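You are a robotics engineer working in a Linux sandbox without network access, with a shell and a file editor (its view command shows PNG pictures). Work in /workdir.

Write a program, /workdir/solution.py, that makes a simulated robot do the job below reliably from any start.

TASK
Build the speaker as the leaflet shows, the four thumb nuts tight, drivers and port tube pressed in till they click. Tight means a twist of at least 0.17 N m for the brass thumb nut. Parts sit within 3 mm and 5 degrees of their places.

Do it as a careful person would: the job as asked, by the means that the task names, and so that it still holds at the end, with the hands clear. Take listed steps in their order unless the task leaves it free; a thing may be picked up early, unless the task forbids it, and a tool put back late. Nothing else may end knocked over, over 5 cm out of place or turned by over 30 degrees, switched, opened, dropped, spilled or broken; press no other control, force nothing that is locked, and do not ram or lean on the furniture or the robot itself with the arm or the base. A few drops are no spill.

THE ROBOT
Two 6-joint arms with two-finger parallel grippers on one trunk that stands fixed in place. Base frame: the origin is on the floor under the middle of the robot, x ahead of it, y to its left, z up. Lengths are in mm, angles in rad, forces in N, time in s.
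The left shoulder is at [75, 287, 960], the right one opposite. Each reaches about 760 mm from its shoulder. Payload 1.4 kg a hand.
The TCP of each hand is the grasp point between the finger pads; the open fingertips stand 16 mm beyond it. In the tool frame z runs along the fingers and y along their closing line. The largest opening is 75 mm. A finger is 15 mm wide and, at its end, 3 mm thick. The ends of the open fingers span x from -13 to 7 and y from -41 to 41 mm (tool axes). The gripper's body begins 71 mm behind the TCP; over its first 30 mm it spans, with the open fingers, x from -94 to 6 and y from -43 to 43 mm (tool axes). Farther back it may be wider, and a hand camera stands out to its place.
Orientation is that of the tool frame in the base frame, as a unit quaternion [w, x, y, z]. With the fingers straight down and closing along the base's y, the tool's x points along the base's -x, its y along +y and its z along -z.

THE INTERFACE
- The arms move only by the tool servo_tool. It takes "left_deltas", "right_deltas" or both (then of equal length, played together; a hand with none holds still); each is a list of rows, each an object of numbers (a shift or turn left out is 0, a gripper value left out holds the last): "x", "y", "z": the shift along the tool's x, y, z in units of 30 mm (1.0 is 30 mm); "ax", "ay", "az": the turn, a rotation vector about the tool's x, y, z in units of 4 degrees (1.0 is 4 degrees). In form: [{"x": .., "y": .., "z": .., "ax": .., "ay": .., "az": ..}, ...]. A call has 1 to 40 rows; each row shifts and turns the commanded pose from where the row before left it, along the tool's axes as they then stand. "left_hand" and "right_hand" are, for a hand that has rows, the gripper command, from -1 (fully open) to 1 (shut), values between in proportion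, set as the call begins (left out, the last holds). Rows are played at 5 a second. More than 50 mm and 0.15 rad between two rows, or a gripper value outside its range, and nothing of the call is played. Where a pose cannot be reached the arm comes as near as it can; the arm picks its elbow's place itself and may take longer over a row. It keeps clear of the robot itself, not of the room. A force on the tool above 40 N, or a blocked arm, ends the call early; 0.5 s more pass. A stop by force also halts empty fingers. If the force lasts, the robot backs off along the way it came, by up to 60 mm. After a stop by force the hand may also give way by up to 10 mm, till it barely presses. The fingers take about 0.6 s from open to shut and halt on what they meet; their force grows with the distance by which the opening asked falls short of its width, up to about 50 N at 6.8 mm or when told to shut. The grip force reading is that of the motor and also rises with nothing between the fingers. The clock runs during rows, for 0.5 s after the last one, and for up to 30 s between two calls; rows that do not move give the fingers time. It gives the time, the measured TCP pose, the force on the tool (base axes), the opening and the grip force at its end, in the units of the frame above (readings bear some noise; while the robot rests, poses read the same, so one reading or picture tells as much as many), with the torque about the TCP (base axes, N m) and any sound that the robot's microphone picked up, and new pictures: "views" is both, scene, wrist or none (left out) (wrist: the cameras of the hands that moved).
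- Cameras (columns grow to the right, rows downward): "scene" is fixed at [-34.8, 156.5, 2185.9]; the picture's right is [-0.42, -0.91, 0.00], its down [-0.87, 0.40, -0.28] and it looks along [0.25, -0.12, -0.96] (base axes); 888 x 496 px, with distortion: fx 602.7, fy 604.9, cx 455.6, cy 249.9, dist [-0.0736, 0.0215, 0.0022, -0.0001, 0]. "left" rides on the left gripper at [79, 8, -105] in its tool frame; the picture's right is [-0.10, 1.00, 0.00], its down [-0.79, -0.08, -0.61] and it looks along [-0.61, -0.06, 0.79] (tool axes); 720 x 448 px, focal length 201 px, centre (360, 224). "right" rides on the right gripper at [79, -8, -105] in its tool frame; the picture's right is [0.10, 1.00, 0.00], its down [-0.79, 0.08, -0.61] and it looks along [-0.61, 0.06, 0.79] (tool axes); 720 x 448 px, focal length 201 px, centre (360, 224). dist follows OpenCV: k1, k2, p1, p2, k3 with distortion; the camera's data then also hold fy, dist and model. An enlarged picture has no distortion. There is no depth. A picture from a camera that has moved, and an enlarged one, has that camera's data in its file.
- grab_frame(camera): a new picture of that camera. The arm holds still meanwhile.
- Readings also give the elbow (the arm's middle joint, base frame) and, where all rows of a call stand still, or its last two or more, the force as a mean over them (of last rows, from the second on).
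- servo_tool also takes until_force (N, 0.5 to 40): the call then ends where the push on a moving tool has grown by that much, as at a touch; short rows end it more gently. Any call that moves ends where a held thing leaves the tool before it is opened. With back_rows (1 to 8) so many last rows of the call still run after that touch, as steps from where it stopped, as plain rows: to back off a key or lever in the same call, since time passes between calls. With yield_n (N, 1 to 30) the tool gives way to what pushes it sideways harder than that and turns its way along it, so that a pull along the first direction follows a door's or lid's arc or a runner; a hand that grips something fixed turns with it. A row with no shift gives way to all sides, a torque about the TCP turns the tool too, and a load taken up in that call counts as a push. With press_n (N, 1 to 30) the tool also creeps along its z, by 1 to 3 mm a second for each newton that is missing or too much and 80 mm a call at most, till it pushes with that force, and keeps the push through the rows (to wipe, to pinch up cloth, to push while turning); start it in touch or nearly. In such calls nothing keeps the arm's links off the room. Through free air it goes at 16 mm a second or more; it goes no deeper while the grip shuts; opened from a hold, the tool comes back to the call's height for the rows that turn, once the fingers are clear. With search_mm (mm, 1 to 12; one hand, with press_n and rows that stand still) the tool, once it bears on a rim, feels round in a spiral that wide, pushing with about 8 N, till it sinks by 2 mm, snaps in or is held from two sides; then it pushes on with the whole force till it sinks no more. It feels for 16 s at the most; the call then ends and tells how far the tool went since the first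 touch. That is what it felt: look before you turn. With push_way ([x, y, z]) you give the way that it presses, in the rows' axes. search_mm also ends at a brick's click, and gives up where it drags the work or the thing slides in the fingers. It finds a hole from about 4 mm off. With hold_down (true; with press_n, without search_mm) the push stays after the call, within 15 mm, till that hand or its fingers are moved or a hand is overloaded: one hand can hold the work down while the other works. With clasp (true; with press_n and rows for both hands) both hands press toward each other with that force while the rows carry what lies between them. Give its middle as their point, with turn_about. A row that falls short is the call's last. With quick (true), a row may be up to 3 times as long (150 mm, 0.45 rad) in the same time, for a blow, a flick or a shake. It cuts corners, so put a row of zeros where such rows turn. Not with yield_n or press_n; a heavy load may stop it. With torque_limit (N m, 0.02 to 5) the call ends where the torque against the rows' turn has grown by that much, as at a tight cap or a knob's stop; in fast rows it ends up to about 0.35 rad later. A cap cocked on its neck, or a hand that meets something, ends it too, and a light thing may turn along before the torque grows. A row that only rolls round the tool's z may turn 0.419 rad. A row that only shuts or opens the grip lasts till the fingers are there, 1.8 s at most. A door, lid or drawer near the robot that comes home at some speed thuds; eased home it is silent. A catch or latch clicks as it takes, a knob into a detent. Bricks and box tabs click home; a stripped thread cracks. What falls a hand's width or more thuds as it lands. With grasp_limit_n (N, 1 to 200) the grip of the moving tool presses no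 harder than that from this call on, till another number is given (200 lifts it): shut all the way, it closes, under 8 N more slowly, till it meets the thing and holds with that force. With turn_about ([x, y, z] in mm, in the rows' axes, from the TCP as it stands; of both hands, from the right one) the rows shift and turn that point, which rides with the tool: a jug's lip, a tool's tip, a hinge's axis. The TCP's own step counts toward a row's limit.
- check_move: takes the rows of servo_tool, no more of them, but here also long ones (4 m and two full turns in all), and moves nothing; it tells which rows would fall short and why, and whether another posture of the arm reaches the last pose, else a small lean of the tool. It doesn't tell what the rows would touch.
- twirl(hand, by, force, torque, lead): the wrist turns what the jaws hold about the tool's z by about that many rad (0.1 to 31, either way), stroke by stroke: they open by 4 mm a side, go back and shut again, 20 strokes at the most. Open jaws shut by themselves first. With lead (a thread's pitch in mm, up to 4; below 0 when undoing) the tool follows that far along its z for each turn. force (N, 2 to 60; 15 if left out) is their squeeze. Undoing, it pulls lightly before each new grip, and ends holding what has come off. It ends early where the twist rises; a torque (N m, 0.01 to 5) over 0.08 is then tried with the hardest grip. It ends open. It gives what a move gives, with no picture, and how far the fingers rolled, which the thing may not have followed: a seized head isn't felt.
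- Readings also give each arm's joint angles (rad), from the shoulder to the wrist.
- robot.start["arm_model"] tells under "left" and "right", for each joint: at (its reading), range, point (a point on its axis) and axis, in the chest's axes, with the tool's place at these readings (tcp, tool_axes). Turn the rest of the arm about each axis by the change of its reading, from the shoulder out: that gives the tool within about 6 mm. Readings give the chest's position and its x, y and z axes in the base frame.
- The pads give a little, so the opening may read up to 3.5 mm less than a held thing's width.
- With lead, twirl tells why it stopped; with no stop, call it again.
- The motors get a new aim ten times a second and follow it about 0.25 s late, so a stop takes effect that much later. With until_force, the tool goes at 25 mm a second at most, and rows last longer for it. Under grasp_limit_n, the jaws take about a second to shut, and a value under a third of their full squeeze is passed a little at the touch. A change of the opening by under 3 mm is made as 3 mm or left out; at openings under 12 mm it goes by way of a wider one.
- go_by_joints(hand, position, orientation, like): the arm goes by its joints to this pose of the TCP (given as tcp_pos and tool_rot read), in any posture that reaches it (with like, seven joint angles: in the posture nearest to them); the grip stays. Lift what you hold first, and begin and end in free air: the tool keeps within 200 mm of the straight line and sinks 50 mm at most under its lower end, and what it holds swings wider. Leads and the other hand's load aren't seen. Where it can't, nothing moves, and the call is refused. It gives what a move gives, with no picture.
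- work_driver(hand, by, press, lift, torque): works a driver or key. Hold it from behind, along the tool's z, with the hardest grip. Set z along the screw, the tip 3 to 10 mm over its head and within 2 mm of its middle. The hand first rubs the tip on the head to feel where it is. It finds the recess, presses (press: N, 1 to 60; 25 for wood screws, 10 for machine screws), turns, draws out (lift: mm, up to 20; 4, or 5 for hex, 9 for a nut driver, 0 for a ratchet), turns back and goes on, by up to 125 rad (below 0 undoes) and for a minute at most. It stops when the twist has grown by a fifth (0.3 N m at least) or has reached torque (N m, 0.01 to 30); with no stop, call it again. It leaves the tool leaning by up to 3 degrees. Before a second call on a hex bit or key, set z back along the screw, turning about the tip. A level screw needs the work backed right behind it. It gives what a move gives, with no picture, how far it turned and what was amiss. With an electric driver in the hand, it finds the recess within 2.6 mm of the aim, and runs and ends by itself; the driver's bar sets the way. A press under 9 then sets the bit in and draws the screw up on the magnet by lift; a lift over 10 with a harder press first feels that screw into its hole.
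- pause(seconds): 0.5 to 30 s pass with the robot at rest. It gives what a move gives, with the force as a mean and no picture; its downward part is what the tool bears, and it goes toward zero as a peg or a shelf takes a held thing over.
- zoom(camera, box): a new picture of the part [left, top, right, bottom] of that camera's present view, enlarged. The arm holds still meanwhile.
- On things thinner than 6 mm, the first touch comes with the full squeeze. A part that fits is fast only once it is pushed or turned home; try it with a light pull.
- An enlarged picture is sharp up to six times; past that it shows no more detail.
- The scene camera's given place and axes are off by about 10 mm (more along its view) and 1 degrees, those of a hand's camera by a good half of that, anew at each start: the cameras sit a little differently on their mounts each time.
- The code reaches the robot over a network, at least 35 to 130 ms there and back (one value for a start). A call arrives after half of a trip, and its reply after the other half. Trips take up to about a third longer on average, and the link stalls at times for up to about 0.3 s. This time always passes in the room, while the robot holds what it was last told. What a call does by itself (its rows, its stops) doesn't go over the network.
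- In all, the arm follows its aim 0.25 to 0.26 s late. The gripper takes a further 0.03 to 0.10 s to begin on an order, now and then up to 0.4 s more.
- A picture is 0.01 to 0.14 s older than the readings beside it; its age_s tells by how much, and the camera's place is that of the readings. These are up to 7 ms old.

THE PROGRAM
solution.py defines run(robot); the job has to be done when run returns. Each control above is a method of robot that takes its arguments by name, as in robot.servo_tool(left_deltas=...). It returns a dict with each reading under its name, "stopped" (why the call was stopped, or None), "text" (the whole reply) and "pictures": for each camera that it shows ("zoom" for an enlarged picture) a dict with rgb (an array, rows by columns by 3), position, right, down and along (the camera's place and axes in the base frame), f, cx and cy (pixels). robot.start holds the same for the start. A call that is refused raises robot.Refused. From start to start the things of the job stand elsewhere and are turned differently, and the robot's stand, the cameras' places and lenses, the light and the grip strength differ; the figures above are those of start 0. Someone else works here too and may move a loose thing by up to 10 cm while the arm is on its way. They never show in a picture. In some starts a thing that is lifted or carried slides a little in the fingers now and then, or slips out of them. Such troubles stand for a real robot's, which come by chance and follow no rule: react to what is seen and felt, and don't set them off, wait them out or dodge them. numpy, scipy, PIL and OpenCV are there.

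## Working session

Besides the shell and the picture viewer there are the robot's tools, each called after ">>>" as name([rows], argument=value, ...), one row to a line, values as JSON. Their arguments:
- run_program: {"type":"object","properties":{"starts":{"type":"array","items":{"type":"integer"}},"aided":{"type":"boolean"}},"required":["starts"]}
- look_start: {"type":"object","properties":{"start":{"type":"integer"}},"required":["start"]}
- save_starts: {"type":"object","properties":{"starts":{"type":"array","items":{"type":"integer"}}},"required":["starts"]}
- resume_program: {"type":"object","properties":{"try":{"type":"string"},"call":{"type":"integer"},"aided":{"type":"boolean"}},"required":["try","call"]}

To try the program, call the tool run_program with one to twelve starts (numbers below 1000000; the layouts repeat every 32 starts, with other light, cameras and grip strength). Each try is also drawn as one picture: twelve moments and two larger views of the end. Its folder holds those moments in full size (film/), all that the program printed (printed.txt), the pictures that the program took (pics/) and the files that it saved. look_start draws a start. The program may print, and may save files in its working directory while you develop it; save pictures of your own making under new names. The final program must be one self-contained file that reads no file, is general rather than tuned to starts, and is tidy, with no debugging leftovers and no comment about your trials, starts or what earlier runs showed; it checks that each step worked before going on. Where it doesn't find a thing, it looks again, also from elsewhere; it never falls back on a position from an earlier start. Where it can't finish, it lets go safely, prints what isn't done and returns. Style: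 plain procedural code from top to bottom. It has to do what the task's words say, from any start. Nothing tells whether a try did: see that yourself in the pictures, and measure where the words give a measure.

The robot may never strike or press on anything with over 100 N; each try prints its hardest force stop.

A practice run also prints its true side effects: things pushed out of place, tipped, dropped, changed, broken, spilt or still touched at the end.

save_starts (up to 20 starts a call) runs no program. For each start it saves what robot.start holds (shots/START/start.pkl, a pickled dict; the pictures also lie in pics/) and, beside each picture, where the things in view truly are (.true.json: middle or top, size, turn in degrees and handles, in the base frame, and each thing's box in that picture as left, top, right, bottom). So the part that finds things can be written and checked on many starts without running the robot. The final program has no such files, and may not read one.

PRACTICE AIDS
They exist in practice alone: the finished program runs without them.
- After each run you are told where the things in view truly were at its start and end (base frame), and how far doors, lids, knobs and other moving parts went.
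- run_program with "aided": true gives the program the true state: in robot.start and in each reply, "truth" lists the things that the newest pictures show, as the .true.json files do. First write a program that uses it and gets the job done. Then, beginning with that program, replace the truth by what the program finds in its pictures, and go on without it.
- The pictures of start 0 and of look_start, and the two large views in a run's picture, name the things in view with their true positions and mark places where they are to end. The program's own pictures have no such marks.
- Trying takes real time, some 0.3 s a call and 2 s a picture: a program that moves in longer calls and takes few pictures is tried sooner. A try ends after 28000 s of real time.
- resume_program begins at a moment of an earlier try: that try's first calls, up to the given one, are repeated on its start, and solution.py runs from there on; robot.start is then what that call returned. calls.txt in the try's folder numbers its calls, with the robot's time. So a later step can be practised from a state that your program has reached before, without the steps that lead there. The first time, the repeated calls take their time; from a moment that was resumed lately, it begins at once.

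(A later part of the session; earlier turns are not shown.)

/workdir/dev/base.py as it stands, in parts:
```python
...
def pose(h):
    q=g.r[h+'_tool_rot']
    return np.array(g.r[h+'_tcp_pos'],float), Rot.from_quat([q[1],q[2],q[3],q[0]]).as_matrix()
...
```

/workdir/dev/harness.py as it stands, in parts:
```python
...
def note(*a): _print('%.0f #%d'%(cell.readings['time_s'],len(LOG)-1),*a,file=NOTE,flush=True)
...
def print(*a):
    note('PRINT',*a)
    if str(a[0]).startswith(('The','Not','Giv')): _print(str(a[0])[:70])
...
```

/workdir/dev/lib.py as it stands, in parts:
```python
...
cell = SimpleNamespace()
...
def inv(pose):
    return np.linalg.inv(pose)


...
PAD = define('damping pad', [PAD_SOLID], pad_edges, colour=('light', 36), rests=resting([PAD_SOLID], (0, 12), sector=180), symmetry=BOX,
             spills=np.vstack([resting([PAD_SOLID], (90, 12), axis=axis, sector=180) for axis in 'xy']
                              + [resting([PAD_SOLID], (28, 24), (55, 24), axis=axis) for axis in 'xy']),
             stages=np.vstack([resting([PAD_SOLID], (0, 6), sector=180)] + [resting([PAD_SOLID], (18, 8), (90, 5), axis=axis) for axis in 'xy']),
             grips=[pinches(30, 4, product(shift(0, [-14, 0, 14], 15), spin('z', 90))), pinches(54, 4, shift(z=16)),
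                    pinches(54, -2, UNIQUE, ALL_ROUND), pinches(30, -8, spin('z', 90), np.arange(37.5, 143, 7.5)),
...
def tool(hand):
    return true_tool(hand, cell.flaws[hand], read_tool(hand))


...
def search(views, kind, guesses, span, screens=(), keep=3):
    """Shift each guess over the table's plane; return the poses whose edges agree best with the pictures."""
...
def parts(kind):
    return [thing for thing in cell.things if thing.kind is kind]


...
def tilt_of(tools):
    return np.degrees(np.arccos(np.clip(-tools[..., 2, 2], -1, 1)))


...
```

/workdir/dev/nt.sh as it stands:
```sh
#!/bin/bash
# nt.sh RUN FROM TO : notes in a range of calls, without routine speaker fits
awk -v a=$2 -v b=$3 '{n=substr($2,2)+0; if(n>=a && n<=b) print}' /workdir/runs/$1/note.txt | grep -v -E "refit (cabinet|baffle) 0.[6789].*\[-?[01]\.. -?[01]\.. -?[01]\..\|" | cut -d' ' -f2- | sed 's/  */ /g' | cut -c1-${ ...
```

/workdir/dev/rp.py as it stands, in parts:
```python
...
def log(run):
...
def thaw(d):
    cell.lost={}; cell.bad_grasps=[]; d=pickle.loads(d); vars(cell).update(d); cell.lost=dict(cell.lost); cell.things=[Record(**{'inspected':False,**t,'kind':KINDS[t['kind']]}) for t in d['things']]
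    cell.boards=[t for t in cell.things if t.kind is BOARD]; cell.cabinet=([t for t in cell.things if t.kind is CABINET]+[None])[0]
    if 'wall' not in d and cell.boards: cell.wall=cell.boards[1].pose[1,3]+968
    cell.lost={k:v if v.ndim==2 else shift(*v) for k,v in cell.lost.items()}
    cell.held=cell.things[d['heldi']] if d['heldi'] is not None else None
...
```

```bash
cd /workdir; sed -i "s#glob.glob('/workdir/runs/04\[5-7\]_\*')+glob.glob('/workdir/runs/053_\*')#XX#" dev/t2.py; cd dev; cat > t2.py <<'E'
from rp import *
import re,os,sys
rows=[]
for d in sorted(sum((glob.glob(f'/workdir/runs/{a}*') for a in sys.argv[1:]),[])):
    run=os.path.basename(d); L,E=log(run)
    N=open(d+'/note.txt').read().split('\n')
    for k,l in enumerate(N):
        if 'let go' not in l: continue
        i=int(re.search(r'#(\d+)',l).group(1)); w=float(re.search(r' w ([\d.]+)',l).group(1))
        nx=[m for m in N[k+1:k+5] if 'refit damping pad' in m]
        if not nx or ' off [' not in N[k-1]: continue
        j=int(re.search(r'#(\d+)',nx[0]).group(1))
        if j>i+7: continue
        off=np.array(re.search(r'off \[([^|]*)\|',N[k-1]).group(1).split(),float)
        meas=np.array(re.search(r'\[([^|]*)\|',nx[0]).group(1).split(),float)
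        thaw(L[j]['world']); R=cell.cabinet.pose[:3,:3]
        t=[t for t in parts(PAD) if t.place is None and abs((inv(cell.cabinet.pose)@t.pose)[1,3])<0.01]
        if not t: continue
        x=(inv(cell.cabinet.pose)@t[0].pose)[0,3]
        def tr(n):
            T=L[n]['r'].get('truth') or []; cab=[t for t in T if t['name']=='speaker cabinet']
            if not cab: return None
            cab=cab[0]; a=np.radians(cab['yaw']); Rm=np.array([[np.cos(a),np.sin(a)],[-np.sin(a),np.cos(a)]])
            qs=[Rm@(np.array(t['centre'][:2])-cab['centre'][:2])-(8+x,0) for t in T if t['name'].endswith('damping pad')]
            return np.round(min(qs,key=np.linalg.norm),1)
        h=cell.active; cell.readings=L[i]['state']; tl=inv(cell.cabinet.pose)@tool(h)
        print(run[4:],i,h[0],'w%.0f x%d'%(w,x),'off',off[:2],'meas',np.round((R.T@meas)[:2],1),'true',*[tr(n) for n in (i,i+1,i+2,i+3)],'y',np.round(tl[:2,1],1),'tilt %.0f'%tilt_of(tl))
E
python3 t2.py 056_start320 053_start264 053_start256 053_start266 056_start309
```

```text
start256 89 l w54 x-93 off [-0.3 -0.3] meas [-0.1 -3. ] true [ 0.  -2.5] [ 0.  -3.5] [ 0.  -3.5] [ 0.  -3.5] y [0. 1.] tilt 14
start256 129 l w54 x-93 off [0.7 0.7] meas [ 1.1 -1.9] true [ 1.  -2.5] [ 1.  -1.5] [ 1.  -1.5] [ 1.  -2.5] y [0. 1.] tilt 7
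start256 169 l w54 x-94 off [-0.6  0.5] meas [-1. -1.] true [ 0.  -2.5] [ 0.  -2.5] [-1.   1.5] [-1.  -1.5] y [0. 1.] tilt 6
start256 189 l w30 x50 off [-0.7  0.2] meas [-0.8 -0.5] true [-1.  1.] [-1.  1.] [-1. -0.] [-1. -0.] y [-1.  0.] tilt 2
start264 136 l w54 x-94 off [-0.6  0.3] meas [ 1.  -2.3] true [ 1.8 -1.6] [ 1.8 -1.6] [ 1.8 -1.6] [ 1.5 -3. ] y [0. 1.] tilt 1
start264 164 l w30 x-94 off [-1.4 -0.3] meas [-1.2 -2.1] true [-0.9 -0.9] [-0.4 -1.8] [-0.4 -1.8] [-0.4 -1.8] y [-1. -0.] tilt 22
start264 210 l w54 x-94 off [-0.2 -0.2] meas [ 1.1 -2.6] true [ 1.8 -1.6] [ 2.3 -2.5] [ 2.3 -2.5] [ 1.5 -3. ] y [-0.  1.] tilt 0
start264 234 l w30 x-93 off [ 0.  -0.6] meas [ 1.4 -1.3] true [ 1.8 -1.6] [ 1.8 -1.6] [ 0.9 -2.1] [ 0.9 -2.1] y [-1. -0.] tilt 22
start264 284 l w54 x49 off [-0.7 -0.8] meas [ 0.8 -2.8] true [ 1.3 -1.7] [ 1.3 -1.7] [ 1.3 -1.7] [ 1.3 -1.7] y [0. 1.] tilt 5
start264 309 l w30 x49 off [0.3 0.5] meas [ 0.2 -0.2] true [0.7 1.4] [1.2 0.6] [0.3 0. ] [0.3 0. ] y [-1.  0.] tilt 5
start266 92 l w54 x-94 off [-0.9  0.6] meas [0.3 2. ] true [0.9 1.6] [0.9 1.6] [0.9 1.6] [0.9 1.6] y [-0.  1.] tilt 6
start266 118 r w30 x-94 off [-0.4  0.9] meas [0.1 3. ] true [-0.1  1.9] [0.1 2.9] [0.4 3.8] [0.4 3.8] y [-1. -0.] tilt 15
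start266 141 r w30 x-93 off [0.3 0.5] meas [-0.   1.4] true [0.6 0.7] [-0.3  0.9] [-0.1  1.9] [-0.1  1.9] y [-1.  0.] tilt 14
start266 183 r w30 x50 off [ 0.4 -0.2] meas [0.2 1.2] true [1.2 1.7] [1.2 1.7] [0.2 2. ] [0.2 2. ] y [-1. -0.] tilt 4
start309 110 r w30 x-93 off [0.1 0.5] meas [1.  2.1] true [0. 2.] [1. 2.] [1. 2.] [1. 2.] y [1. 0.] tilt 29
start309 134 r w30 x-94 off [ 0.4 -0.1] meas [0.7 1.6] true [0. 2.] [1. 2.] [1. 2.] [1. 2.] y [ 1. -0.] tilt 23
start309 166 l w30 x50 off [ 1.2 -0.1] meas [-0.7  0.9] true [-0.9  1. ] [-0.9  1. ] [-0.9  2. ] [-0.9  2. ] y [-1. -0.] tilt 8
start320 89 l w30 x-93 off [-0.3 -0.3] meas [-0.9 -2.7] true [-0.3 -3.9] [-0.5 -3. ] [-0.5 -3. ] [-0.5 -3. ] y [ 1. -0.] tilt 22
start320 115 l w30 x-94 off [0.2 0.3] meas [ 0.2 -2.1] true [ 0.4 -2.7] [ 0.4 -2.7] [ 0.4 -2.7] [ 0.4 -2.7] y [ 1. -0.] tilt 22
start320 140 l w30 x-93 off [-1.2  0.2] meas [-0.9 -2.1] true [-0.5 -3. ] [-0.5 -3. ] [-0.5 -3. ] [-0.5 -3. ] y [1. 0.] tilt 24
start320 166 r w30 x-93 off [0.1 0.1] meas [0.1 0.2] true [0.6 0.5] [0.6 0.5] [0.6 0.5] [0.6 0.5] y [-1.  0.] tilt 24
start320 188 l w30 x49 off [ 0.8 -1.1] meas [ 0.2 -2.8] true [ 0.1 -3.1] [ 0.1 -3.1] [ 0.1 -3.1] [ 0.1 -3.1] y [1. 0.] tilt 6
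start320 214 l w30 x50 off [0.5 0.1] meas [-0.3 -3. ] true [ 0.1 -3.1] [ 0.1 -3.1] [ 0.1 -3.1] [ 0.1 -3.1] y [1. 0.] tilt 5
start320 239 l w30 x49 off [ 1.  -0.8] meas [ 0.9 -3.4] true [ 1.1 -2.8] [ 1.3 -3.8] [ 1.1 -2.8] [ 1.1 -2.8] y [ 1. -0.] tilt 3
start320 264 l w30 x50 off [-0.5 -0.2] meas [-1.2 -2.3] true [-0.2 -2.1] [-1.1 -2.4] [-1.1 -2.4] [-1.1 -2.4] y [ 1. -0.] tilt 23
start320 290 l w30 x50 off [-0.   0.6] meas [-0.  -0.7] true [-0.4 -1.2] [ 0.5 -0.9] [ 0.5 -0.9] [ 0.5 -0.9] y [1. 0.] tilt 31
```

```bash
cd /workdir; grep -n "TAKE" runs/056_start309/note.txt | cut -c1-60 | tail -12 | head -12; a=$(grep "TAKE port" runs/056_start309/note.txt | tail -1 | sed 's/.*#\([0-9]*\) .*/\1/'); dev/nt.sh 056_start309 $a 851 130 | grep -v PECK | awk '/refit|let go|press|HEARD|TAKE/ || ($5+0<46)' | cut -c1-130
```

```text
95:335 #141 TAKE damping pad (282.6 222.2 768.7 y-5.8 t0.9) 
122:401 #173 TAKE window brace (364.2 241.5 781.1 y85.5 t0.8
155:483 #212 TAKE baffle (474.4 147.9 771.2 y-94.5 t0.4) lef
181:538 #245 TAKE thumb nut (355.8 -225.6 755.3 y-1.3 t3.7) 
200:582 #270 TAKE thumb nut (289.3 -288.8 762.0 y-1.3 t3.0) 
331:816 #406 TAKE thumb nut (236.6 -298.3 761.5 y5.7 t0.2) r
351:863 #431 TAKE thumb nut (499.6 -474.5 764.6 y-2.5 t1.4) 
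428:1387 #653 TAKE woofer (508.0 -369.5 787.8 y14.5 t1.1) ri
451:1444 #681 TAKE woofer (306.7 -500.0 786.4 y14.9 t1.4) ri
475:1501 #710 TAKE tweeter (504.5 -227.3 762.2 y-4.0 t0.4) r
499:1555 #738 TAKE port tube (336.7 -396.1 766.6 y155.4 t84.
506:1598 #754 TAKE port tube (357.3 -206.3 791.8 y-87.1 t2.7
#754 TAKE port tube (357.3 -206.3 791.8 y-87.1 t2.7) right span 37.8 (356.9 -208.2 799.6 y-102.0 t10.2) merit 0.97 final (290.5 -9
#757 refit port tube 0.83 n117 [2.6 -0.0 1.4|-2.5 1.5 -1.7]
#760 taken F [-0.7 -0.5 -1.7] T [ 0.04 -0.07 0.03] w 36.5 g 59.8 
#763 refit port tube 0.76 n89 [-0.1 -0.3 -0.5|0.0 0.2 -0.1]
#766 off [0.2 0.1 42.4|0.2 0.4 -0.1] F [0. 1. 6.] w 36.5
#769 off [-1.4 -0.7 40.6|-0.1 0.2 -0.1] F [0. 0. 5.] w 36.5
#773 off [-0.8 1.3 42.6|-0.4 0.3 -0.0] F [-1. 1. 6.] w 36.5
#776 off [1.8 -0.6 42.4|-0.1 -0.0 0.1] F [ 2. -0. 4.] w 36.5
#778 refit port tube 0.72 n85 [0.3 0.5 -0.5|0.0 0.2 -0.1]
#781 off [1.9 0.8 41.7|-0.1 0.0 0.1] F [1. 1. 7.] w 36.5
#784 off [-0.6 -1.9 39.8|-0.1 0.0 0.1] F [1. 1. 5.] w 36.5
#787 off [0.4 1.9 41.7|-0.1 0.3 0.1] F [1. 2. 6.] w 36.5
#791 off [-2.3 0.3 41.7|-0.3 0.3 -0.1] F [1. 1. 6.] w 36.5
#793 refit port tube 0.70 n83 [-0.0 -0.1 0.2|-0.3 0.5 -0.0]
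#796 off [-0.3 -0.6 42.1|0.1 -0.1 -0.2] F [1. 1. 6.] w 36.5
#799 off [2.1 -1.6 41.9|0.0 -0.0 0.1] F [2. 2. 7.] w 36.5
#802 off [-2.3 1.7 42.2|-0.2 0.3 0.0] F [2. 1. 6.] w 36.5
#805 off [-0.5 3.5 42.0|-0.2 0.1 0.0] F [0. 1. 6.] w 36.5
#807 refit port tube 0.76 n90 [0.0 0.2 -0.2|-0.4 -0.6 -0.0]
#811 off [2.3 3.3 41.7|-0.2 0.1 0.1] F [ 0. -0. 4.] w 36.5
#814 off [0.9 -3.1 41.4|-0.1 -0.0 0.2] F [0. 0. 3.] w 36.5
#817 off [-2.5 -1.7 36.8|-0.1 0.2 0.0] F [-0. 1. 0.] w 36.5
#818 off [-1.7 -1.2 4.3|-0.3 0.5 -0.1] F [0. 0. 0.] w 36.5
#818 let go F [0.2 0.1 0.4] T [0. 0.06 0.03] w 36.5 g 59.0 
#823 refit port tube 0.71 n59 [0.8 1.5 -0.1|-0.0 0.0 0.4]
#823 refit port tube 0.80 n52 [1.2 2.3 -1.2|-0.8 -0.2 -0.4]
#823 CHECKPOINT press port tube real 1858 cpu 82
#827 press 0 F3 Tx -0.01
#828 press 0 F11 Tx -0.05
#829 press 0 F16 Tx -0.00
#830 press 0 F19 Tx -0.01
#831 press 0 F22 Tx -0.01
#832 press 0 F25 Tx -0.01
#835 press 0 F3 Tx 0.02
#836 press 0 F12 Tx -0.05
#837 press 0 F15 Tx -0.07
#838 press 0 F20 Tx -0.04
#839 press 0 F23 Tx 0.02
#840 press 0 F26 Tx -0.02
#841 pressed False
#841 CHECKPOINT press port tube real 1893 cpu 83
#843 refit baffle 0.88 n114 [0.0 2.2 -0.3|0.0 0.2 -0.2]
#845 press 0 F4 Tx 0.04
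#846 press 0 F13 Tx -0.02
#847 HEARD snap
#847 press 0 F17 Tx 0.05
#848 pressed True
#848 GET CLEAR F [ 0. 0.1 -0.5] T [-0.06 -0.01 0.02] w 26.4 g 0.1 
#851 PRINT The speaker is built.
```

```bash
cd /workdir && ls src dev && diff -r src /tmp/src_055 && echo same && wc -l src/* && cat dev/build.sh
```

```text
dev:
a.png
b.png
ba.py
base.py
bias.py
build.sh
cab21.pkl
cal1.py
cal2.py
cal3.py
cal_010_start17.pkl
cal_010_start4.pkl
ch.py
closeups.py
cmdtrack.py
core.py
cu.py
dropsim.py
e1.py
e2.py
e3.py
e4.py
e5.py
ed.py
fd.py
fd2.py
fitcab.py
harness.py
insp.py
lib.py
lint.py
meas1.py
mk.sh
mont.py
nt.sh
nuts.py
nz.py
ov.py
pad2.py
pad3.py
padchk.py
pads.py
pecks.py
pk.py
plansim.py
pz.py
q.py
res.sh
rp.py
runs.py
sheet.py
sheet0.png
sheet16.png
sheet24.png
sheet8.png
stiff.py
sumry.py
sv.py
t.py
t1.py
t2.py
t3.py
tools.py
truth.py
x0.py
x1.py
x10.py
x2.py
x3.py
x4.py
x5.py
x6.py
x7.py
x8.py
x9.py
xdrop.py
xinj.py
xov.py
xp.py
xstop.py
xstuck.py

src:
a_geometry.py
b_kinematics.py
c_shapes.py
d_kinds.py
e_moving.py
f_seeing.py
g_survey.py
h_planning.py
i_handling.py
j_building.py
same
  109 src/a_geometry.py
   86 src/b_kinematics.py
  115 src/c_shapes.py
  228 src/d_kinds.py
  158 src/e_moving.py
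  144 src/f_seeing.py
  419 src/g_survey.py
  177 src/h_planning.py
  230 src/i_handling.py
  333 src/j_building.py
 1999 total
#!/bin/bash
# build.sh [x.py] : with an argument, a dev build (harness + experiment); without, the final program
cd /workdir; cat src/[a-z]_*.py > dev/lib.py
if [ -n "$1" ]; then cat dev/lib.py dev/harness.py "$@" > solution.py; else cp dev/lib.py solution.py; fi
python3 -m py_compile solution.py
```

```bash
cd /workdir && cat src/j_building.py
```

```text
# ---------------------------------------------------------------- the steps of the leaflet

ASIDES = np.mgrid[-5:5:41j, -5:5:41j].reshape(2, -1).T
ATTEMPTS = 24
STUD_TOUCH, NUT_SEAT, PITCH = 5.9, 27.0, 1.0
SNUG, TIGHT = 0.25, 0.42
PRESS_OPENINGS = {WOOFER: 47, TWEETER: 30, TUBE: 26}
GIVE = np.array([0.7, 0.7, 0.7, 4.0, 4.0, 4.0])  # degrees per N m


def over(place, height):
    """The tool's pose that holds the part that high over its place in the cabinet."""
    return cell.cabinet.pose @ shift(z=height) @ place @ inv(cell.in_hand)


def off_place(hand, place):
    """How far the middle of the held part is from its place, along the cabinet's axes."""
    centre = cell.held.kind.middle
    return apply(inv(cell.cabinet.pose) @ tool(hand) @ cell.in_hand, centre) - apply(place, centre)


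def line_up(hand, place, height, within):
    for more in np.arange(5) * 0.2:
        settle(hand, over(place, height))
        if np.hypot(*off_place(hand, place)[:2]) < within + more:
            break


def look_and_line_up(hand, step, place):
    if not check_hold(hand) or not fits_between(hand, over(place, step.rests), cell.span, -6):
        raise Trouble(f'the {step.kind.name} has slid in the hand')
    settle(hand, over(place, step.engages[0] + 4))
    check_speaker(hand)


def sink(hand, step, place):
    """Push a part that has engaged on down to where it rests. Tells whether it got there."""
    for extra in (0, 4, 8):
        push(hand, over(place, (step.rests or -3) - extra), pace=6)
        if off_place(hand, place)[2] < step.rests + np.clip((step.engages[1] - step.rests) / 3, 2.4, 5):
            return True
        check_hold(hand)
    return False


def feel_stud(hand, step, place):
    """Touch a stud's top with the rim of the nut's hub. Gives the place, corrected along the line of sight by the height that was felt."""
    pose = inv(cell.cabinet.pose) @ tool(hand)
    ray = place[:3, 3] - apply(pose, cell.mounts[hand][:3, 3])
    slope = unit(ray[:2]) * min(np.hypot(*ray[:2]) / -ray[2], 0.85)
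    for side in (4.5, -4.5, 0):
        aside = shift(*side * unit(pose[:2, 1])) @ place
        line_up(hand, aside, step.engages[0] + 5, 1.5)
        push(hand, over(aside, step.engages[0] - 9), pace=2.5)
        error = off_place(hand, place)[2] - STUD_TOUCH
        push(hand, over(aside, step.engages[0] + 9), pace=12, rest=0)
        if abs(error) < 4.5:
            return shift(*-error * slope, error) @ place
    raise Trouble('the stud was not felt where it was seen')


def odds_left(step, tried):
    """What a failed try with the part at this offset leaves of the odds of each aside. How deep the brace got tells in which direction it is off."""
    along, across = np.exp(-((ASIDES - tried[:2]) / step.within) ** 2).T
    if step.kind is not BRACE:
        return 1 - 0.55 * along * across
    return (1 - 0.55 * along) * (0.5 + across ** 0.3) if tried[2] < np.mean(step.engages) else 1 - 0.55 * across


def enter(hand, step, place):
    """Lower the held part gently where it is likeliest to go in, and so on, until it sinks to where it rests."""
    top, bottom = step.engages
    chance, drift = (1 + (ASIDES ** 2).sum(1) / 8) ** -2.5, np.zeros(2)
    for peck in range(24):
        aside = shift(*ASIDES[chance.argmax()] - drift)
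        if peck % 4 == 0:
            look_and_line_up(hand, step, aside @ place)
            goal = feel_stud(hand, step, place) if step.kind is NUT else place
        aim = aside @ goal
        if peck % 4 or step.kind is NUT or np.hypot(*off_place(hand, aim)[:2]) > step.within:
            line_up(hand, aim, top + 4, step.within)
        first = off_place(hand, goal)
        push(hand, over(aim, bottom - step.lead), pace=2.5)
        if step.kind is BRACE:
            first = off_place(hand, goal)
            drift += 0.25 * (first[:2] - aside[:2, 3] - drift)
        if step.wiggle and off_place(hand, goal)[2] > bottom - 2.5:
            push(hand, *(over(aim @ spin('z', side * step.wiggle), bottom - step.lead) for side in (1, -1, 0)), pace=2)
        last = off_place(hand, goal)
        if last[2] < bottom - 2.5 and sink(hand, step, goal):
            return
        if not holding(hand):
            break
        chance *= odds_left(step, first) * odds_left(step, last)
        push(hand, over(aim, top + 8), pace=12, rest=0)
    raise Trouble(f'the {step.kind.name} does not go in')


def confirm(hand, thing, place, slack):
    """See that a part that was let go sits at its place."""
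    thing.pose = cell.cabinet.pose @ place
    if thing.kind is not BAFFLE:
        check_speaker(hand)
        thing.pose = cell.cabinet.pose @ place
    view = look(hand, thing)
    seated = refit([view], thing, 3, [3, 3, 0.3, 0.3, 0.3, 3])
    found = refit([view], thing, 9, [6, 6, 4, 8, 8, 8])
    found = seated if seated.share > 0.8 * found.share else found
    if found.share < 0.4:
        forget(thing)
        raise Trouble(f'the {thing.kind.name} is not seen at its place')
    if np.any(np.greater(gap(found.pose, thing.pose), (slack, 5))):
        thing.pose, thing.place, thing.inspected = found.pose, None, True
        raise Trouble(f'the {thing.kind.name} is off its place')
    thing.place = place


def fit_in(hand, step, place):
    """Bring the held part to its place in the speaker."""
    thing = cell.held
    clear = max(step.engages[0], -apply(place, thing.kind.points)[:, 2].min()) + 20
    travel(hand, over(place, clear))
    check_speaker(hand, 8)
    enter(hand, step, place)
    let_go(hand, step.gape, 55 - min(place[2, 3], 0) / 2)
    confirm(hand, thing, place, step.slack)


def bring(step, place):
    """Move the best placed loose part one stage on toward a place. Tells whether it is there."""
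    goal = cell.cabinet.pose @ shift(z=step.rests) @ place
    plans = []
    for thing in sorted(loose(step.kind), key=lambda thing: gap(thing.pose, goal)[0]):
        if fallen(step.kind) and not thing.inspected and not inspect(thing):
            forget(thing)
            return False
        plans.append((plan_move(thing, goal[None], step.gape), thing))
        if plans[-1][0].merit > 0.1:
            break
    plan, thing = max(plans, key=lambda entry: entry[0].merit)
    if plan.ease < 0.03 or plan.merit <= 0:
        plan = plan_rough(thing) or plan
    if plan.merit <= 0:
        forget(thing)
        raise Trouble(f'no way was found to bring a {step.kind.name} to its place')
    place = place @ inv(goal) @ plan.goal
    if not take(thing, plan, step.force):
        return False
    if plan.final:
        fit_in(plan.hand, step, place)
    else:
        set_down(plan.hand, plan.goal)
    cell.bad_grasps.pop()
    return plan.final


def bring_cabinet():
    """Move the cabinet one stage on toward where the whole job is in reach. Tells whether it is there."""
    find_missing()
    plan = plan_cabinet()
    if plan is None or plan.merit <= 0:
        return True
    if take(cell.cabinet, plan):
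        set_down(plan.hand, plan.goal)
        cell.bad_grasps.pop()
    return False


def look_over(pad):
    """A pad lies loose between its ribs. Before the cabinet is closed, see that it has stayed there."""
    tools, _, worth = viewpoints(pad)
    hand, choice = best_of(tools, 60, worth)
    if hand is None:
        raise Trouble('a damping pad is out of sight')
    travel(hand, tools[choice], 60)
    check_speaker(hand, 8)
    confirm(hand, pad, pad.place, 3.2)
    return True


def come_to_nut(hand, nut, grasp):
    travel(hand, shift(z=25) @ nut.pose @ grasp, opening=NUT_OPENING)
    check_speaker(hand, 8)
    if refit([look(hand, nut)], nut, 4, [3, 3, 2, 1, 1, 1]).share < 0.4:
        forget(nut)
        raise Trouble('a thumb nut is gone from its stud')
    settle(hand, nut.pose @ grasp)


def run_down(hand, nut, arc):
    """Turn a nut stroke by stroke until it bites. Its thread also gives a jolt as it catches, which does not count."""
    come_to_nut(hand, nut, arc[0])
    for _ in range(int(8 * 48 / len(arc))):
        tools, to_go = nut.pose @ arc, nut.place[2, 3] - NUT_SEAT
        bites = push(hand, tools[0], *tools[::2], pace=32, opening=0, rest=0, quick=True, torque_limit=SNUG if to_go < 4.5 else 2.5 * SNUG)
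        reached = gap(tools, tool(hand))[1].argmin()
        nut.place = shift(z=-min(reached / 48 * PITCH, to_go)) @ nut.place
        nut.pose = cell.cabinet.pose @ nut.place
        if bites:
            break
        push(hand, tools[reached], *tools[reached:0:-3], tools[0], pace=48, opening=NUT_OPENING, rest=0, quick=True)
    grip(hand, NUT_OPENING)
    push(hand, shift(z=25) @ tool(hand), pace=12, rest=0)
    renew_aim(hand)


def tighten(nut):
    """Run a nut down, then turn it on in small steps, reading the twist at rest. Tells whether it is tight."""
    hand, arc = plan_arc(nut)
    run_down(hand, nut, arc)
    come_to_nut(hand, nut, arc[0])
    grip(hand, 0)
    for grasp in arc[1:9]:
        push(hand, nut.pose @ grasp, pace=10, rest=2)
        nut.done = cell.readings[hand + '_wrist_torque'][2] > TIGHT
        if nut.done:
            break
    grip(hand, NUT_OPENING)
    push(hand, shift(z=30) @ tool(hand), pace=12)
    found = refit([look(hand, nut)], nut, 4, [3, 3, 3, 1, 1, 1])
    nut.done &= (inv(cell.cabinet.pose) @ found.pose)[2, 3] < NUT_SEAT + 2.5
    return nut.done


def bear_down(hand, goal):
    """Press the fingertips down at this pose, harder and harder until something clicks. Each joint is led by as much as it gives way.
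    Tells where along the closing line the load lay."""
    heights = apply(links(joints_for(hand, goal) + np.vstack([np.eye(6), np.zeros(6)]))[-1], (0, 0, 16))[:, 2]
    levers = np.degrees(heights[6] - heights[:6]) / 1000
    settle(hand, shift(z=7) @ goal)
    for force in (3, *range(12, 46, 4)):
        servo(hand, aims_for(hand, [goal], GIVE * levers * force), 5.0)
        load, torque = cell.readings[hand + '_force'][2], cell.readings[hand + '_wrist_torque'] @ goal[:3, 0]
        if 'snap' in cell.sounds or load > 29 or gap(tool(hand), goal)[0] > 9:
            break
    push(hand, goal, shift(z=35) @ goal, pace=12)
    return -1000 * torque / max(load, 15)


def press_home(thing):
    """Press on a part's flange with both fingertips. Where only one bore on it, move over and press again. Tells whether it clicked."""
    opening = PRESS_OPENINGS[thing.kind]
    grasps = product(ROUND, spin('y', 180 - np.array([0, 5, 10, 15, 20, 30])), shift(z=-16))
    tools = thing.pose @ grasps
    hand, choice = best_of(shift(z=4) @ tools, opening, luck(tools) / (1 + ((tilt_of(tools) - 10) / 8) ** 2), thing)
    if hand is None:
        raise Trouble(f'the {thing.kind.name} is out of reach')
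    travel(hand, shift(z=22) @ tools[choice], opening)
    check_speaker(hand, 5)
    goal, cell.sounds = thing.pose @ grasps[choice], ''
    aside = bear_down(hand, goal)
    if 'snap' not in cell.sounds:
        cell.bad_grasps.append(goal)
        bear_down(hand, goal @ shift(y=aside / 6))
    thing.done = 'snap' in cell.sounds
    return thing.done


def part_at(step, place):
    return next((thing for thing in parts(step.kind) if thing.place is not None and np.abs(thing.place - place)[:2, 3].max() < 1), None)


def fill(step, place):
    """One attempt at getting a part to a place. Tells whether it is there."""
    find_missing()
    if not loose(step.kind):
        raise Defeat(f'a {step.kind.name} was not found')
    return bring(step, place)


def finish(step, place):
    """One attempt at making sure of the part at a place. Tells whether it is done."""
    thing = part_at(step, place)
    if thing is None:
        fill(step, place)
        return False
    return {PAD: look_over, NUT: tighten}.get(step.kind, press_home)(thing)


def persist(attempt, *arguments):
    """Repeat an attempt until it works; after trouble, get clear and look round first."""
    upset = False
    for _ in range(ATTEMPTS):
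        try:
            if upset:
                get_clear()
                look_again()
                upset = False
            level_speaker()
            if attempt(*arguments):
                return
        except SETBACKS as trouble:
            print(f'{trouble}; trying again')
            upset = True
    raise Defeat(f'it did not work in {ATTEMPTS} attempts')


def build():
    persist(bring_cabinet)
    for step in STEPS.values():
        for place in step.places:
            persist(fill, step, place)
            if step.kind in PRESS_OPENINGS:
                persist(finish, step, place)
        if step.kind is BRACE:
            for place in STEPS[PAD].places:
                persist(finish, STEPS[PAD], place)
        if step.kind is NUT:
            for place in sorted(step.places, key=lambda place: (cell.cabinet.pose @ place)[1, 3]):
                persist(finish, step, place)


def not_done():
    """The leaflet's steps that are still open."""
    return [step.kind.name for step in STEPS.values() for place in step.places
            if not (thing := part_at(step, place)) or step.kind.symmetry is ROUND and not thing.done]


def run(robot):
    start_up(robot)
    try:
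        survey()
        build()
    except (Defeat, *SETBACKS) as reason:
        print(f'Giving up: {reason}')
    for _ in range(3):
        try:
            get_clear()
            park(cell.active)
            break
        except SETBACKS as trouble:
            print(trouble)
    print('Not done: ' + ', '.join(not_done()) if not_done() else 'The speaker is built.')
```

```bash
cd /workdir && cat src/a_geometry.py src/b_kinematics.py src/c_shapes.py
```

```text
"""Builds the speaker kit. Lengths are in mm; a pose is a 4 x 4 matrix in the base frame."""
from functools import lru_cache
from types import SimpleNamespace

import cv2
import numpy as np
from scipy import ndimage
from scipy.optimize import least_squares
from scipy.spatial import ConvexHull
from scipy.spatial.transform import Rotation

HANDS = ('left', 'right')
TABLE = 740.0
UP = np.array([0.0, 0.0, 1.0])

cell = SimpleNamespace()


class Record(SimpleNamespace):
    """Named values; a record is equal only to itself."""
    __eq__, __ne__, __hash__ = object.__eq__, object.__ne__, object.__hash__


class Trouble(Exception):
    """An attempt did not work; another one may."""


class Defeat(Exception):
    """The job cannot be finished."""


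# A fit or a plan that has nothing to go on ends in one of the standard errors.
SETBACKS = (Trouble, ValueError, IndexError, cv2.error)


# ---------------------------------------------------------------- geometry

def unit(v):
    v = np.asarray(v, float)
    return v / np.maximum(np.linalg.norm(v, axis=-1, keepdims=True), 1e-9)


def shift(x=0.0, y=0.0, z=0.0):
    at = np.stack(np.broadcast_arrays(x, y, z), -1)
    pose = np.tile(np.eye(4), at.shape[:-1] + (1, 1))
    pose[..., :3, 3] = at
    return pose


def spin(axis, degrees):
    angle = np.radians(degrees)
    i, j = {'x': (1, 2), 'y': (2, 0), 'z': (0, 1)}[axis]
    pose = np.tile(np.eye(4), np.shape(angle) + (1, 1))
    pose[..., i, i] = pose[..., j, j] = np.cos(angle)
    pose[..., j, i], pose[..., i, j] = np.sin(angle), -np.sin(angle)
    return pose


def frame(at, axes):
    pose = shift(*at)
    pose[:3, :3] = Rotation.from_matrix(axes).as_matrix()
    return pose


def inv(pose):
    return np.linalg.inv(pose)


def apply(pose, points):
    points = np.asarray(points, float)
    if points.ndim == 1:
        return pose[..., :3, :3] @ points + pose[..., :3, 3]
    return points @ np.swapaxes(pose[..., :3, :3], -1, -2) + pose[..., None, :3, 3]


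def nudge(pose, twist):
    """The pose, shifted by twist[:3] and turned about its own origin by the rotation vector twist[3:] (rad)."""
    moved = shift(*(pose[:3, 3] + twist[:3]))
    moved[:3, :3] = Rotation.from_rotvec(twist[3:]).as_matrix() @ pose[:3, :3]
    return moved


def twist_between(a, b):
    turn = b[..., :3, :3] @ np.swapaxes(a[..., :3, :3], -1, -2)
    return np.concatenate([b[..., :3, 3] - a[..., :3, 3], Rotation.from_matrix(turn).as_rotvec()], -1)


def gap(a, b):
    """Distance (mm) and angle (degrees) between two poses."""
    twist = twist_between(a, b)
    return np.linalg.norm(twist[..., :3], axis=-1), np.degrees(np.linalg.norm(twist[..., 3:], axis=-1))


def heading(pose):
    return np.degrees(np.arctan2(pose[..., 1, 0], pose[..., 0, 0]))


def level(pose, z):
    return shift(*pose[:2, 3], z) @ spin('z', heading(pose))


def product(*families):
    """Every product of one pose from each family."""
    poses = np.eye(4)[None]
    for family in families:
        poses = (poses[:, None] @ np.reshape(family, (-1, 4, 4))).reshape(-1, 4, 4)
    return poses


# ---------------------------------------------------------------- the arms

FEET = {'left': shift(60, 300, 960), 'right': shift(60, -300, 960)}
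UPPER_ARM, FOREARM, CRANK, WRIST = 264.0, 252.3, 13.75, 74.0
WRIST_TO_TCP = np.array([44.3, 0.0, 166.3])
JOINT_LOW = np.array([-140.0, -88.0, 42.0, -88.0, -88.0, -118.0])
JOINT_HIGH = np.array([140.0, 118.0, 175.0, 88.0, 88.0, 118.0])

# What the readings do not know: 6 joint offsets (degrees), the sag of 4 joints (degrees per metre of lever),
# the foot's shift and lean, and the camera's shift and turn on its mount.
FLAWS_USUAL = np.r_[np.zeros(6), 2.5, -3.0, 12.5, 13.0, np.zeros(11)]
FLAWS_SPREAD = np.r_[np.full(6, 2.5), 2.0, 2.0, 2.5, 2.5, 4.0, 4.0, 4.0, 0.5, 0.5, 4.0, 4.0, 8.0, 0.5, 0.5, 0.5]


def links(joints):
    """Frames at the shoulder, elbow, wrist bend, wrist swing and TCP, from the arm's foot."""
    q = np.moveaxis(joints, -1, 0)
    shoulder = spin('z', -q[0]) @ shift(20) @ spin('y', q[1])
    elbow = shoulder @ shift(z=UPPER_ARM) @ spin('y', q[2] - CRANK)
    bend = elbow @ shift(z=FOREARM) @ spin('y', q[3] + CRANK)
    swing = bend @ shift(z=WRIST) @ spin('x', -q[4])
    return shoulder, elbow, bend, swing, swing @ spin('z', -q[5]) @ shift(*WRIST_TO_TCP)


def solve_joints(tool, straightest=CRANK):
    """Joint angles (degrees) for tool poses given from the arm's foot. An arm that is too short keeps the height and stays closer in."""
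    wrist = apply(tool, -WRIST_TO_TCP)
    azimuth = np.degrees(np.arctan2(wrist[..., 1], wrist[..., 0]))
    axes = spin('z', -azimuth) @ tool
    pitch = np.arctan2(axes[..., 0, 2], axes[..., 2, 2]) % (2 * np.pi)
    out = np.hypot(wrist[..., 0], wrist[..., 1]) - 20 - WRIST * np.sin(pitch)
    up = wrist[..., 2] - WRIST * np.cos(pitch)
    longest = abs(UPPER_ARM + FOREARM * np.exp(1j * np.radians(straightest - CRANK)))
    out = np.minimum(out, np.sqrt(np.maximum(longest ** 2 - up ** 2, 0)))
    fold = np.arccos(np.clip((out ** 2 + up ** 2 - UPPER_ARM ** 2 - FOREARM ** 2) / (2 * UPPER_ARM * FOREARM), -1, 1))
    lean = np.arctan2(out, up) - np.arctan2(FOREARM * np.sin(fold), UPPER_ARM + FOREARM * np.cos(fold))
    swing, roll = np.arcsin(np.clip(axes[..., 1, 2], -1, 1)), -np.arctan2(axes[..., 1, 0], axes[..., 1, 1])
    joints = np.degrees(np.stack([np.radians(-azimuth), lean, fold, pitch - lean - fold, swing, roll], -1))
    return joints + (0, 0, CRANK, -CRANK, 0, 0)


def joint_errors(flaws, joints):
    *hinges, tool = links(joints)
    weight_at = apply(tool, np.array([-44.0, 0.0, -110.0]))
    axes = [hinge[..., :3, 1] for hinge in hinges[:3]] + [-hinges[3][..., :3, 0]]
    errors = np.zeros(np.shape(joints)) + flaws[:6]
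    for j, (hinge, axis) in enumerate(zip(hinges, axes)):
        errors[..., j + 1] += flaws[6 + j] * np.cross(axis, hinge[..., :3, 3] - weight_at)[..., 2] / 1000
    return errors


def true_foot(hand, flaws):
    return nudge(FEET[hand], np.r_[flaws[10:13], np.radians(flaws[13:15]), 0])


def true_tool(hand, flaws, read):
    joints = solve_joints(inv(FEET[hand]) @ read)
    return true_foot(hand, flaws) @ links(joints + joint_errors(flaws, joints))[-1]


def true_mount(hand, flaws):
    return nudge(cell.mounts[hand], np.r_[flaws[15:18], np.radians(flaws[18:])])


def true_camera(hand, flaws, told):
    return true_tool(hand, flaws, told @ inv(cell.mounts[hand])) @ true_mount(hand, flaws)


def joints_for(hand, tool, straightest=CRANK):
    """The joint readings at which the tool truly stands at these poses."""
    flaws = cell.flaws[hand]
    joints = solve_joints(inv(true_foot(hand, flaws)) @ tool, straightest + flaws[2])
    return joints - joint_errors(flaws, joints - flaws[:6])


def tool_for(hand, joints):
    flaws = cell.flaws[hand]
    return true_foot(hand, flaws) @ links(joints + joint_errors(flaws, joints))[-1]


def leeway(hand, tool):
    """Degrees between the joints and their nearest stop at these poses."""
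    joints = joints_for(hand, tool)
    return np.minimum(joints - JOINT_LOW, JOINT_HIGH - joints).min(-1)


# ---------------------------------------------------------------- shapes
# A solid is convex and is given by its corners. An edge point is a place and a direction.

def block(x0, x1, y0, y1, z0, z1):
    return np.array([(x, y, z) for x in (x0, x1) for y in (y0, y1) for z in (z0, z1)], float)


def rounded(x, y, z, radius):
    """A block about the origin with rounded edges."""
    bulge = radius * (unit(block(0, 1, 0, 1, 0, 1)[1:]) - 1)
    return np.vstack([((x, y, z) + bulge) * signs for signs in block(-1, 1, -1, 1, -1, 1)])


def ring(radius, z, x=0.0, y=0.0, count=48):
    a = np.arange(count) * 2 * np.pi / count
    return np.c_[x + radius * np.cos(a), y + radius * np.sin(a), np.full(count, z), -np.sin(a), np.cos(a), 0 * a]


def drum(radius, z0, z1, x=0.0, y=0.0):
    return np.vstack([ring(radius, z, x, y)[:, :3] for z in (z0, z1)])


def lathe(*profile):
    """A round solid from pairs of a radius and a height."""
    return np.vstack([ring(radius, z)[:, :3] for radius, z in profile])


def loop(corners, step=3.0):
    """Evenly spaced edge points round a closed polygon."""
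    corners = np.vstack([corners, corners[:1]]).astype(float)
    sides = np.diff(corners, axis=0)
    ends = np.r_[0, np.cumsum(np.linalg.norm(sides, axis=1))]
    along = np.arange(step / 2, ends[-1], step)
    side = np.searchsorted(ends, along) - 1
    return np.c_[corners[side] + (along - ends[side])[:, None] * unit(sides[side]), unit(sides[side])]


def rectangle(x, y, z, step):
    return loop([(-x, -y, z), (x, -y, z), (x, y, z), (-x, y, z)], step)


def flip(edges):
    return edges * (1, 1, 1, -1, -1, -1)


def planes_of(solids):
    """The faces of each solid, as rows of an outward normal and an offset."""
    faces = [np.unique(ConvexHull(solid).equations.round(4), axis=0) for solid in solids]
    return np.array([np.resize(planes, (max(map(len, faces)), 4)) for planes in faces], 'float32')


def crossings(points, eye, planes, inset):
    """Where the lines from the points (0) to the eye (1) enter and leave each solid."""
    outside = np.einsum('nk,spk->nsp', np.float32(points), planes[..., :3], optimize=True) + planes[..., 3] + np.float32(inset)
    rate = planes[..., :3] @ np.float32(eye) + planes[..., 3] + np.float32(inset) - outside
    at = -outside / np.where(rate == 0, np.float32(1e-6), rate)
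    return np.where(rate < 0, at, -np.inf).max(-1), np.where(rate >= 0, at, np.inf).min(-1)


def outline(solid, eye, step=2.0):
    """The edge points at which a solid stands out against its background."""
    along = unit(solid.mean(0) - eye)
    right = unit(np.cross(along, (0.31, 0.53, 0.79)))
    flat = (solid - eye) @ np.c_[right, np.cross(right, along)] / np.maximum((solid - eye) @ along, 5)[:, None]
    return loop(solid[cv2.convexHull(np.float32(flat * 1000), returnPoints=False)[:, 0]], step)


def joint_outline(kind, eye, step=2.0):
    """The outline of a thing's first two solids, taken together."""
    parts = [outline(solid, eye, step) for solid in kind.solids[:2]]
    return np.vstack([edges[np.greater(*crossings(edges[:, :3], eye, kind.planes[other, None], 0.1))[:, 0]]
                      for edges, other in zip(parts, (1, 0))])


def skin(solids, step):
    """Points on the solids' surfaces."""
    points = []
    for solid in solids:
        for a, b, c in solid[ConvexHull(solid).simplices]:
            n = int(max(np.linalg.norm(v) for v in (b - a, c - a, c - b)) * 1.5 / step) + 1
            u, v = np.triu_indices(n + 1)
            points.append(a + np.outer(u, b - a) / n + np.outer(n - v, c - a) / n)
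    points = np.vstack([solid for solid in solids if len(solid) < 30] + points)
    return points[np.unique(np.round(points / step), axis=0, return_index=True)[1]]


# Sections of a finger: height along the tool's z, back edge, thickness.
FINGER = [(16, -6, 3.2), (-11, -28, 7.6), (-34, -53, 17.5), (-44, -94, 21), (-62, -94, 25)]
HAND_BODY = [block(-96, 8, -48, 48, -105, -59), block(66, 98, -17, 17, -135, -101), block(-20, 70, -8, 8, -135, -115)]
WRIST_BODY = [block(-76, -12, -32, 32, -200, -105)]


def fingers(opening):
    sections = [block(back, 6, opening / 2, opening / 2 + thick, z, z)[::2] for z, back, thick in FINGER]
    return [np.vstack(pair) * (1, side, 1) for side in (1, -1) for pair in zip(sections, sections[1:])]


FINGER_POINTS = skin(fingers(0)[:4], 5.0)
BODY_POINTS = np.vstack([skin(HAND_BODY, 9.0), skin(WRIST_BODY, 18.0)])
MOTOR_POINTS = skin([block(-92, -20, -29, 29, WRIST - 29, WRIST + 29)], 14.0)


def hand_points(opening):
    finger = FINGER_POINTS + (0, opening / 2, 0)
    return np.vstack([finger, finger * (1, -1, 1), BODY_POINTS])


def fingertip_edges(opening):
    """The outline of both fingertips as the hand's own camera sees it."""
    corners = np.array([(6, 11.5, -20), (6, 7.6, -11), (6, 3.2, 15.2), (6, 2.5, 16), (6, 0.4, 15.6), (-6, 0, 15.5), (-17, 0, 2), (-26, 0, -12)])
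    edges = loop(corners + (0, opening / 2, 0), 0.7)
    edges = edges[:np.argmin(np.linalg.norm(edges[:, :3] - corners[-1] - (0, opening / 2, 0), axis=1))]
    return np.vstack([edges, flip(edges * (1, -1, 1, 1, -1, 1))])
```

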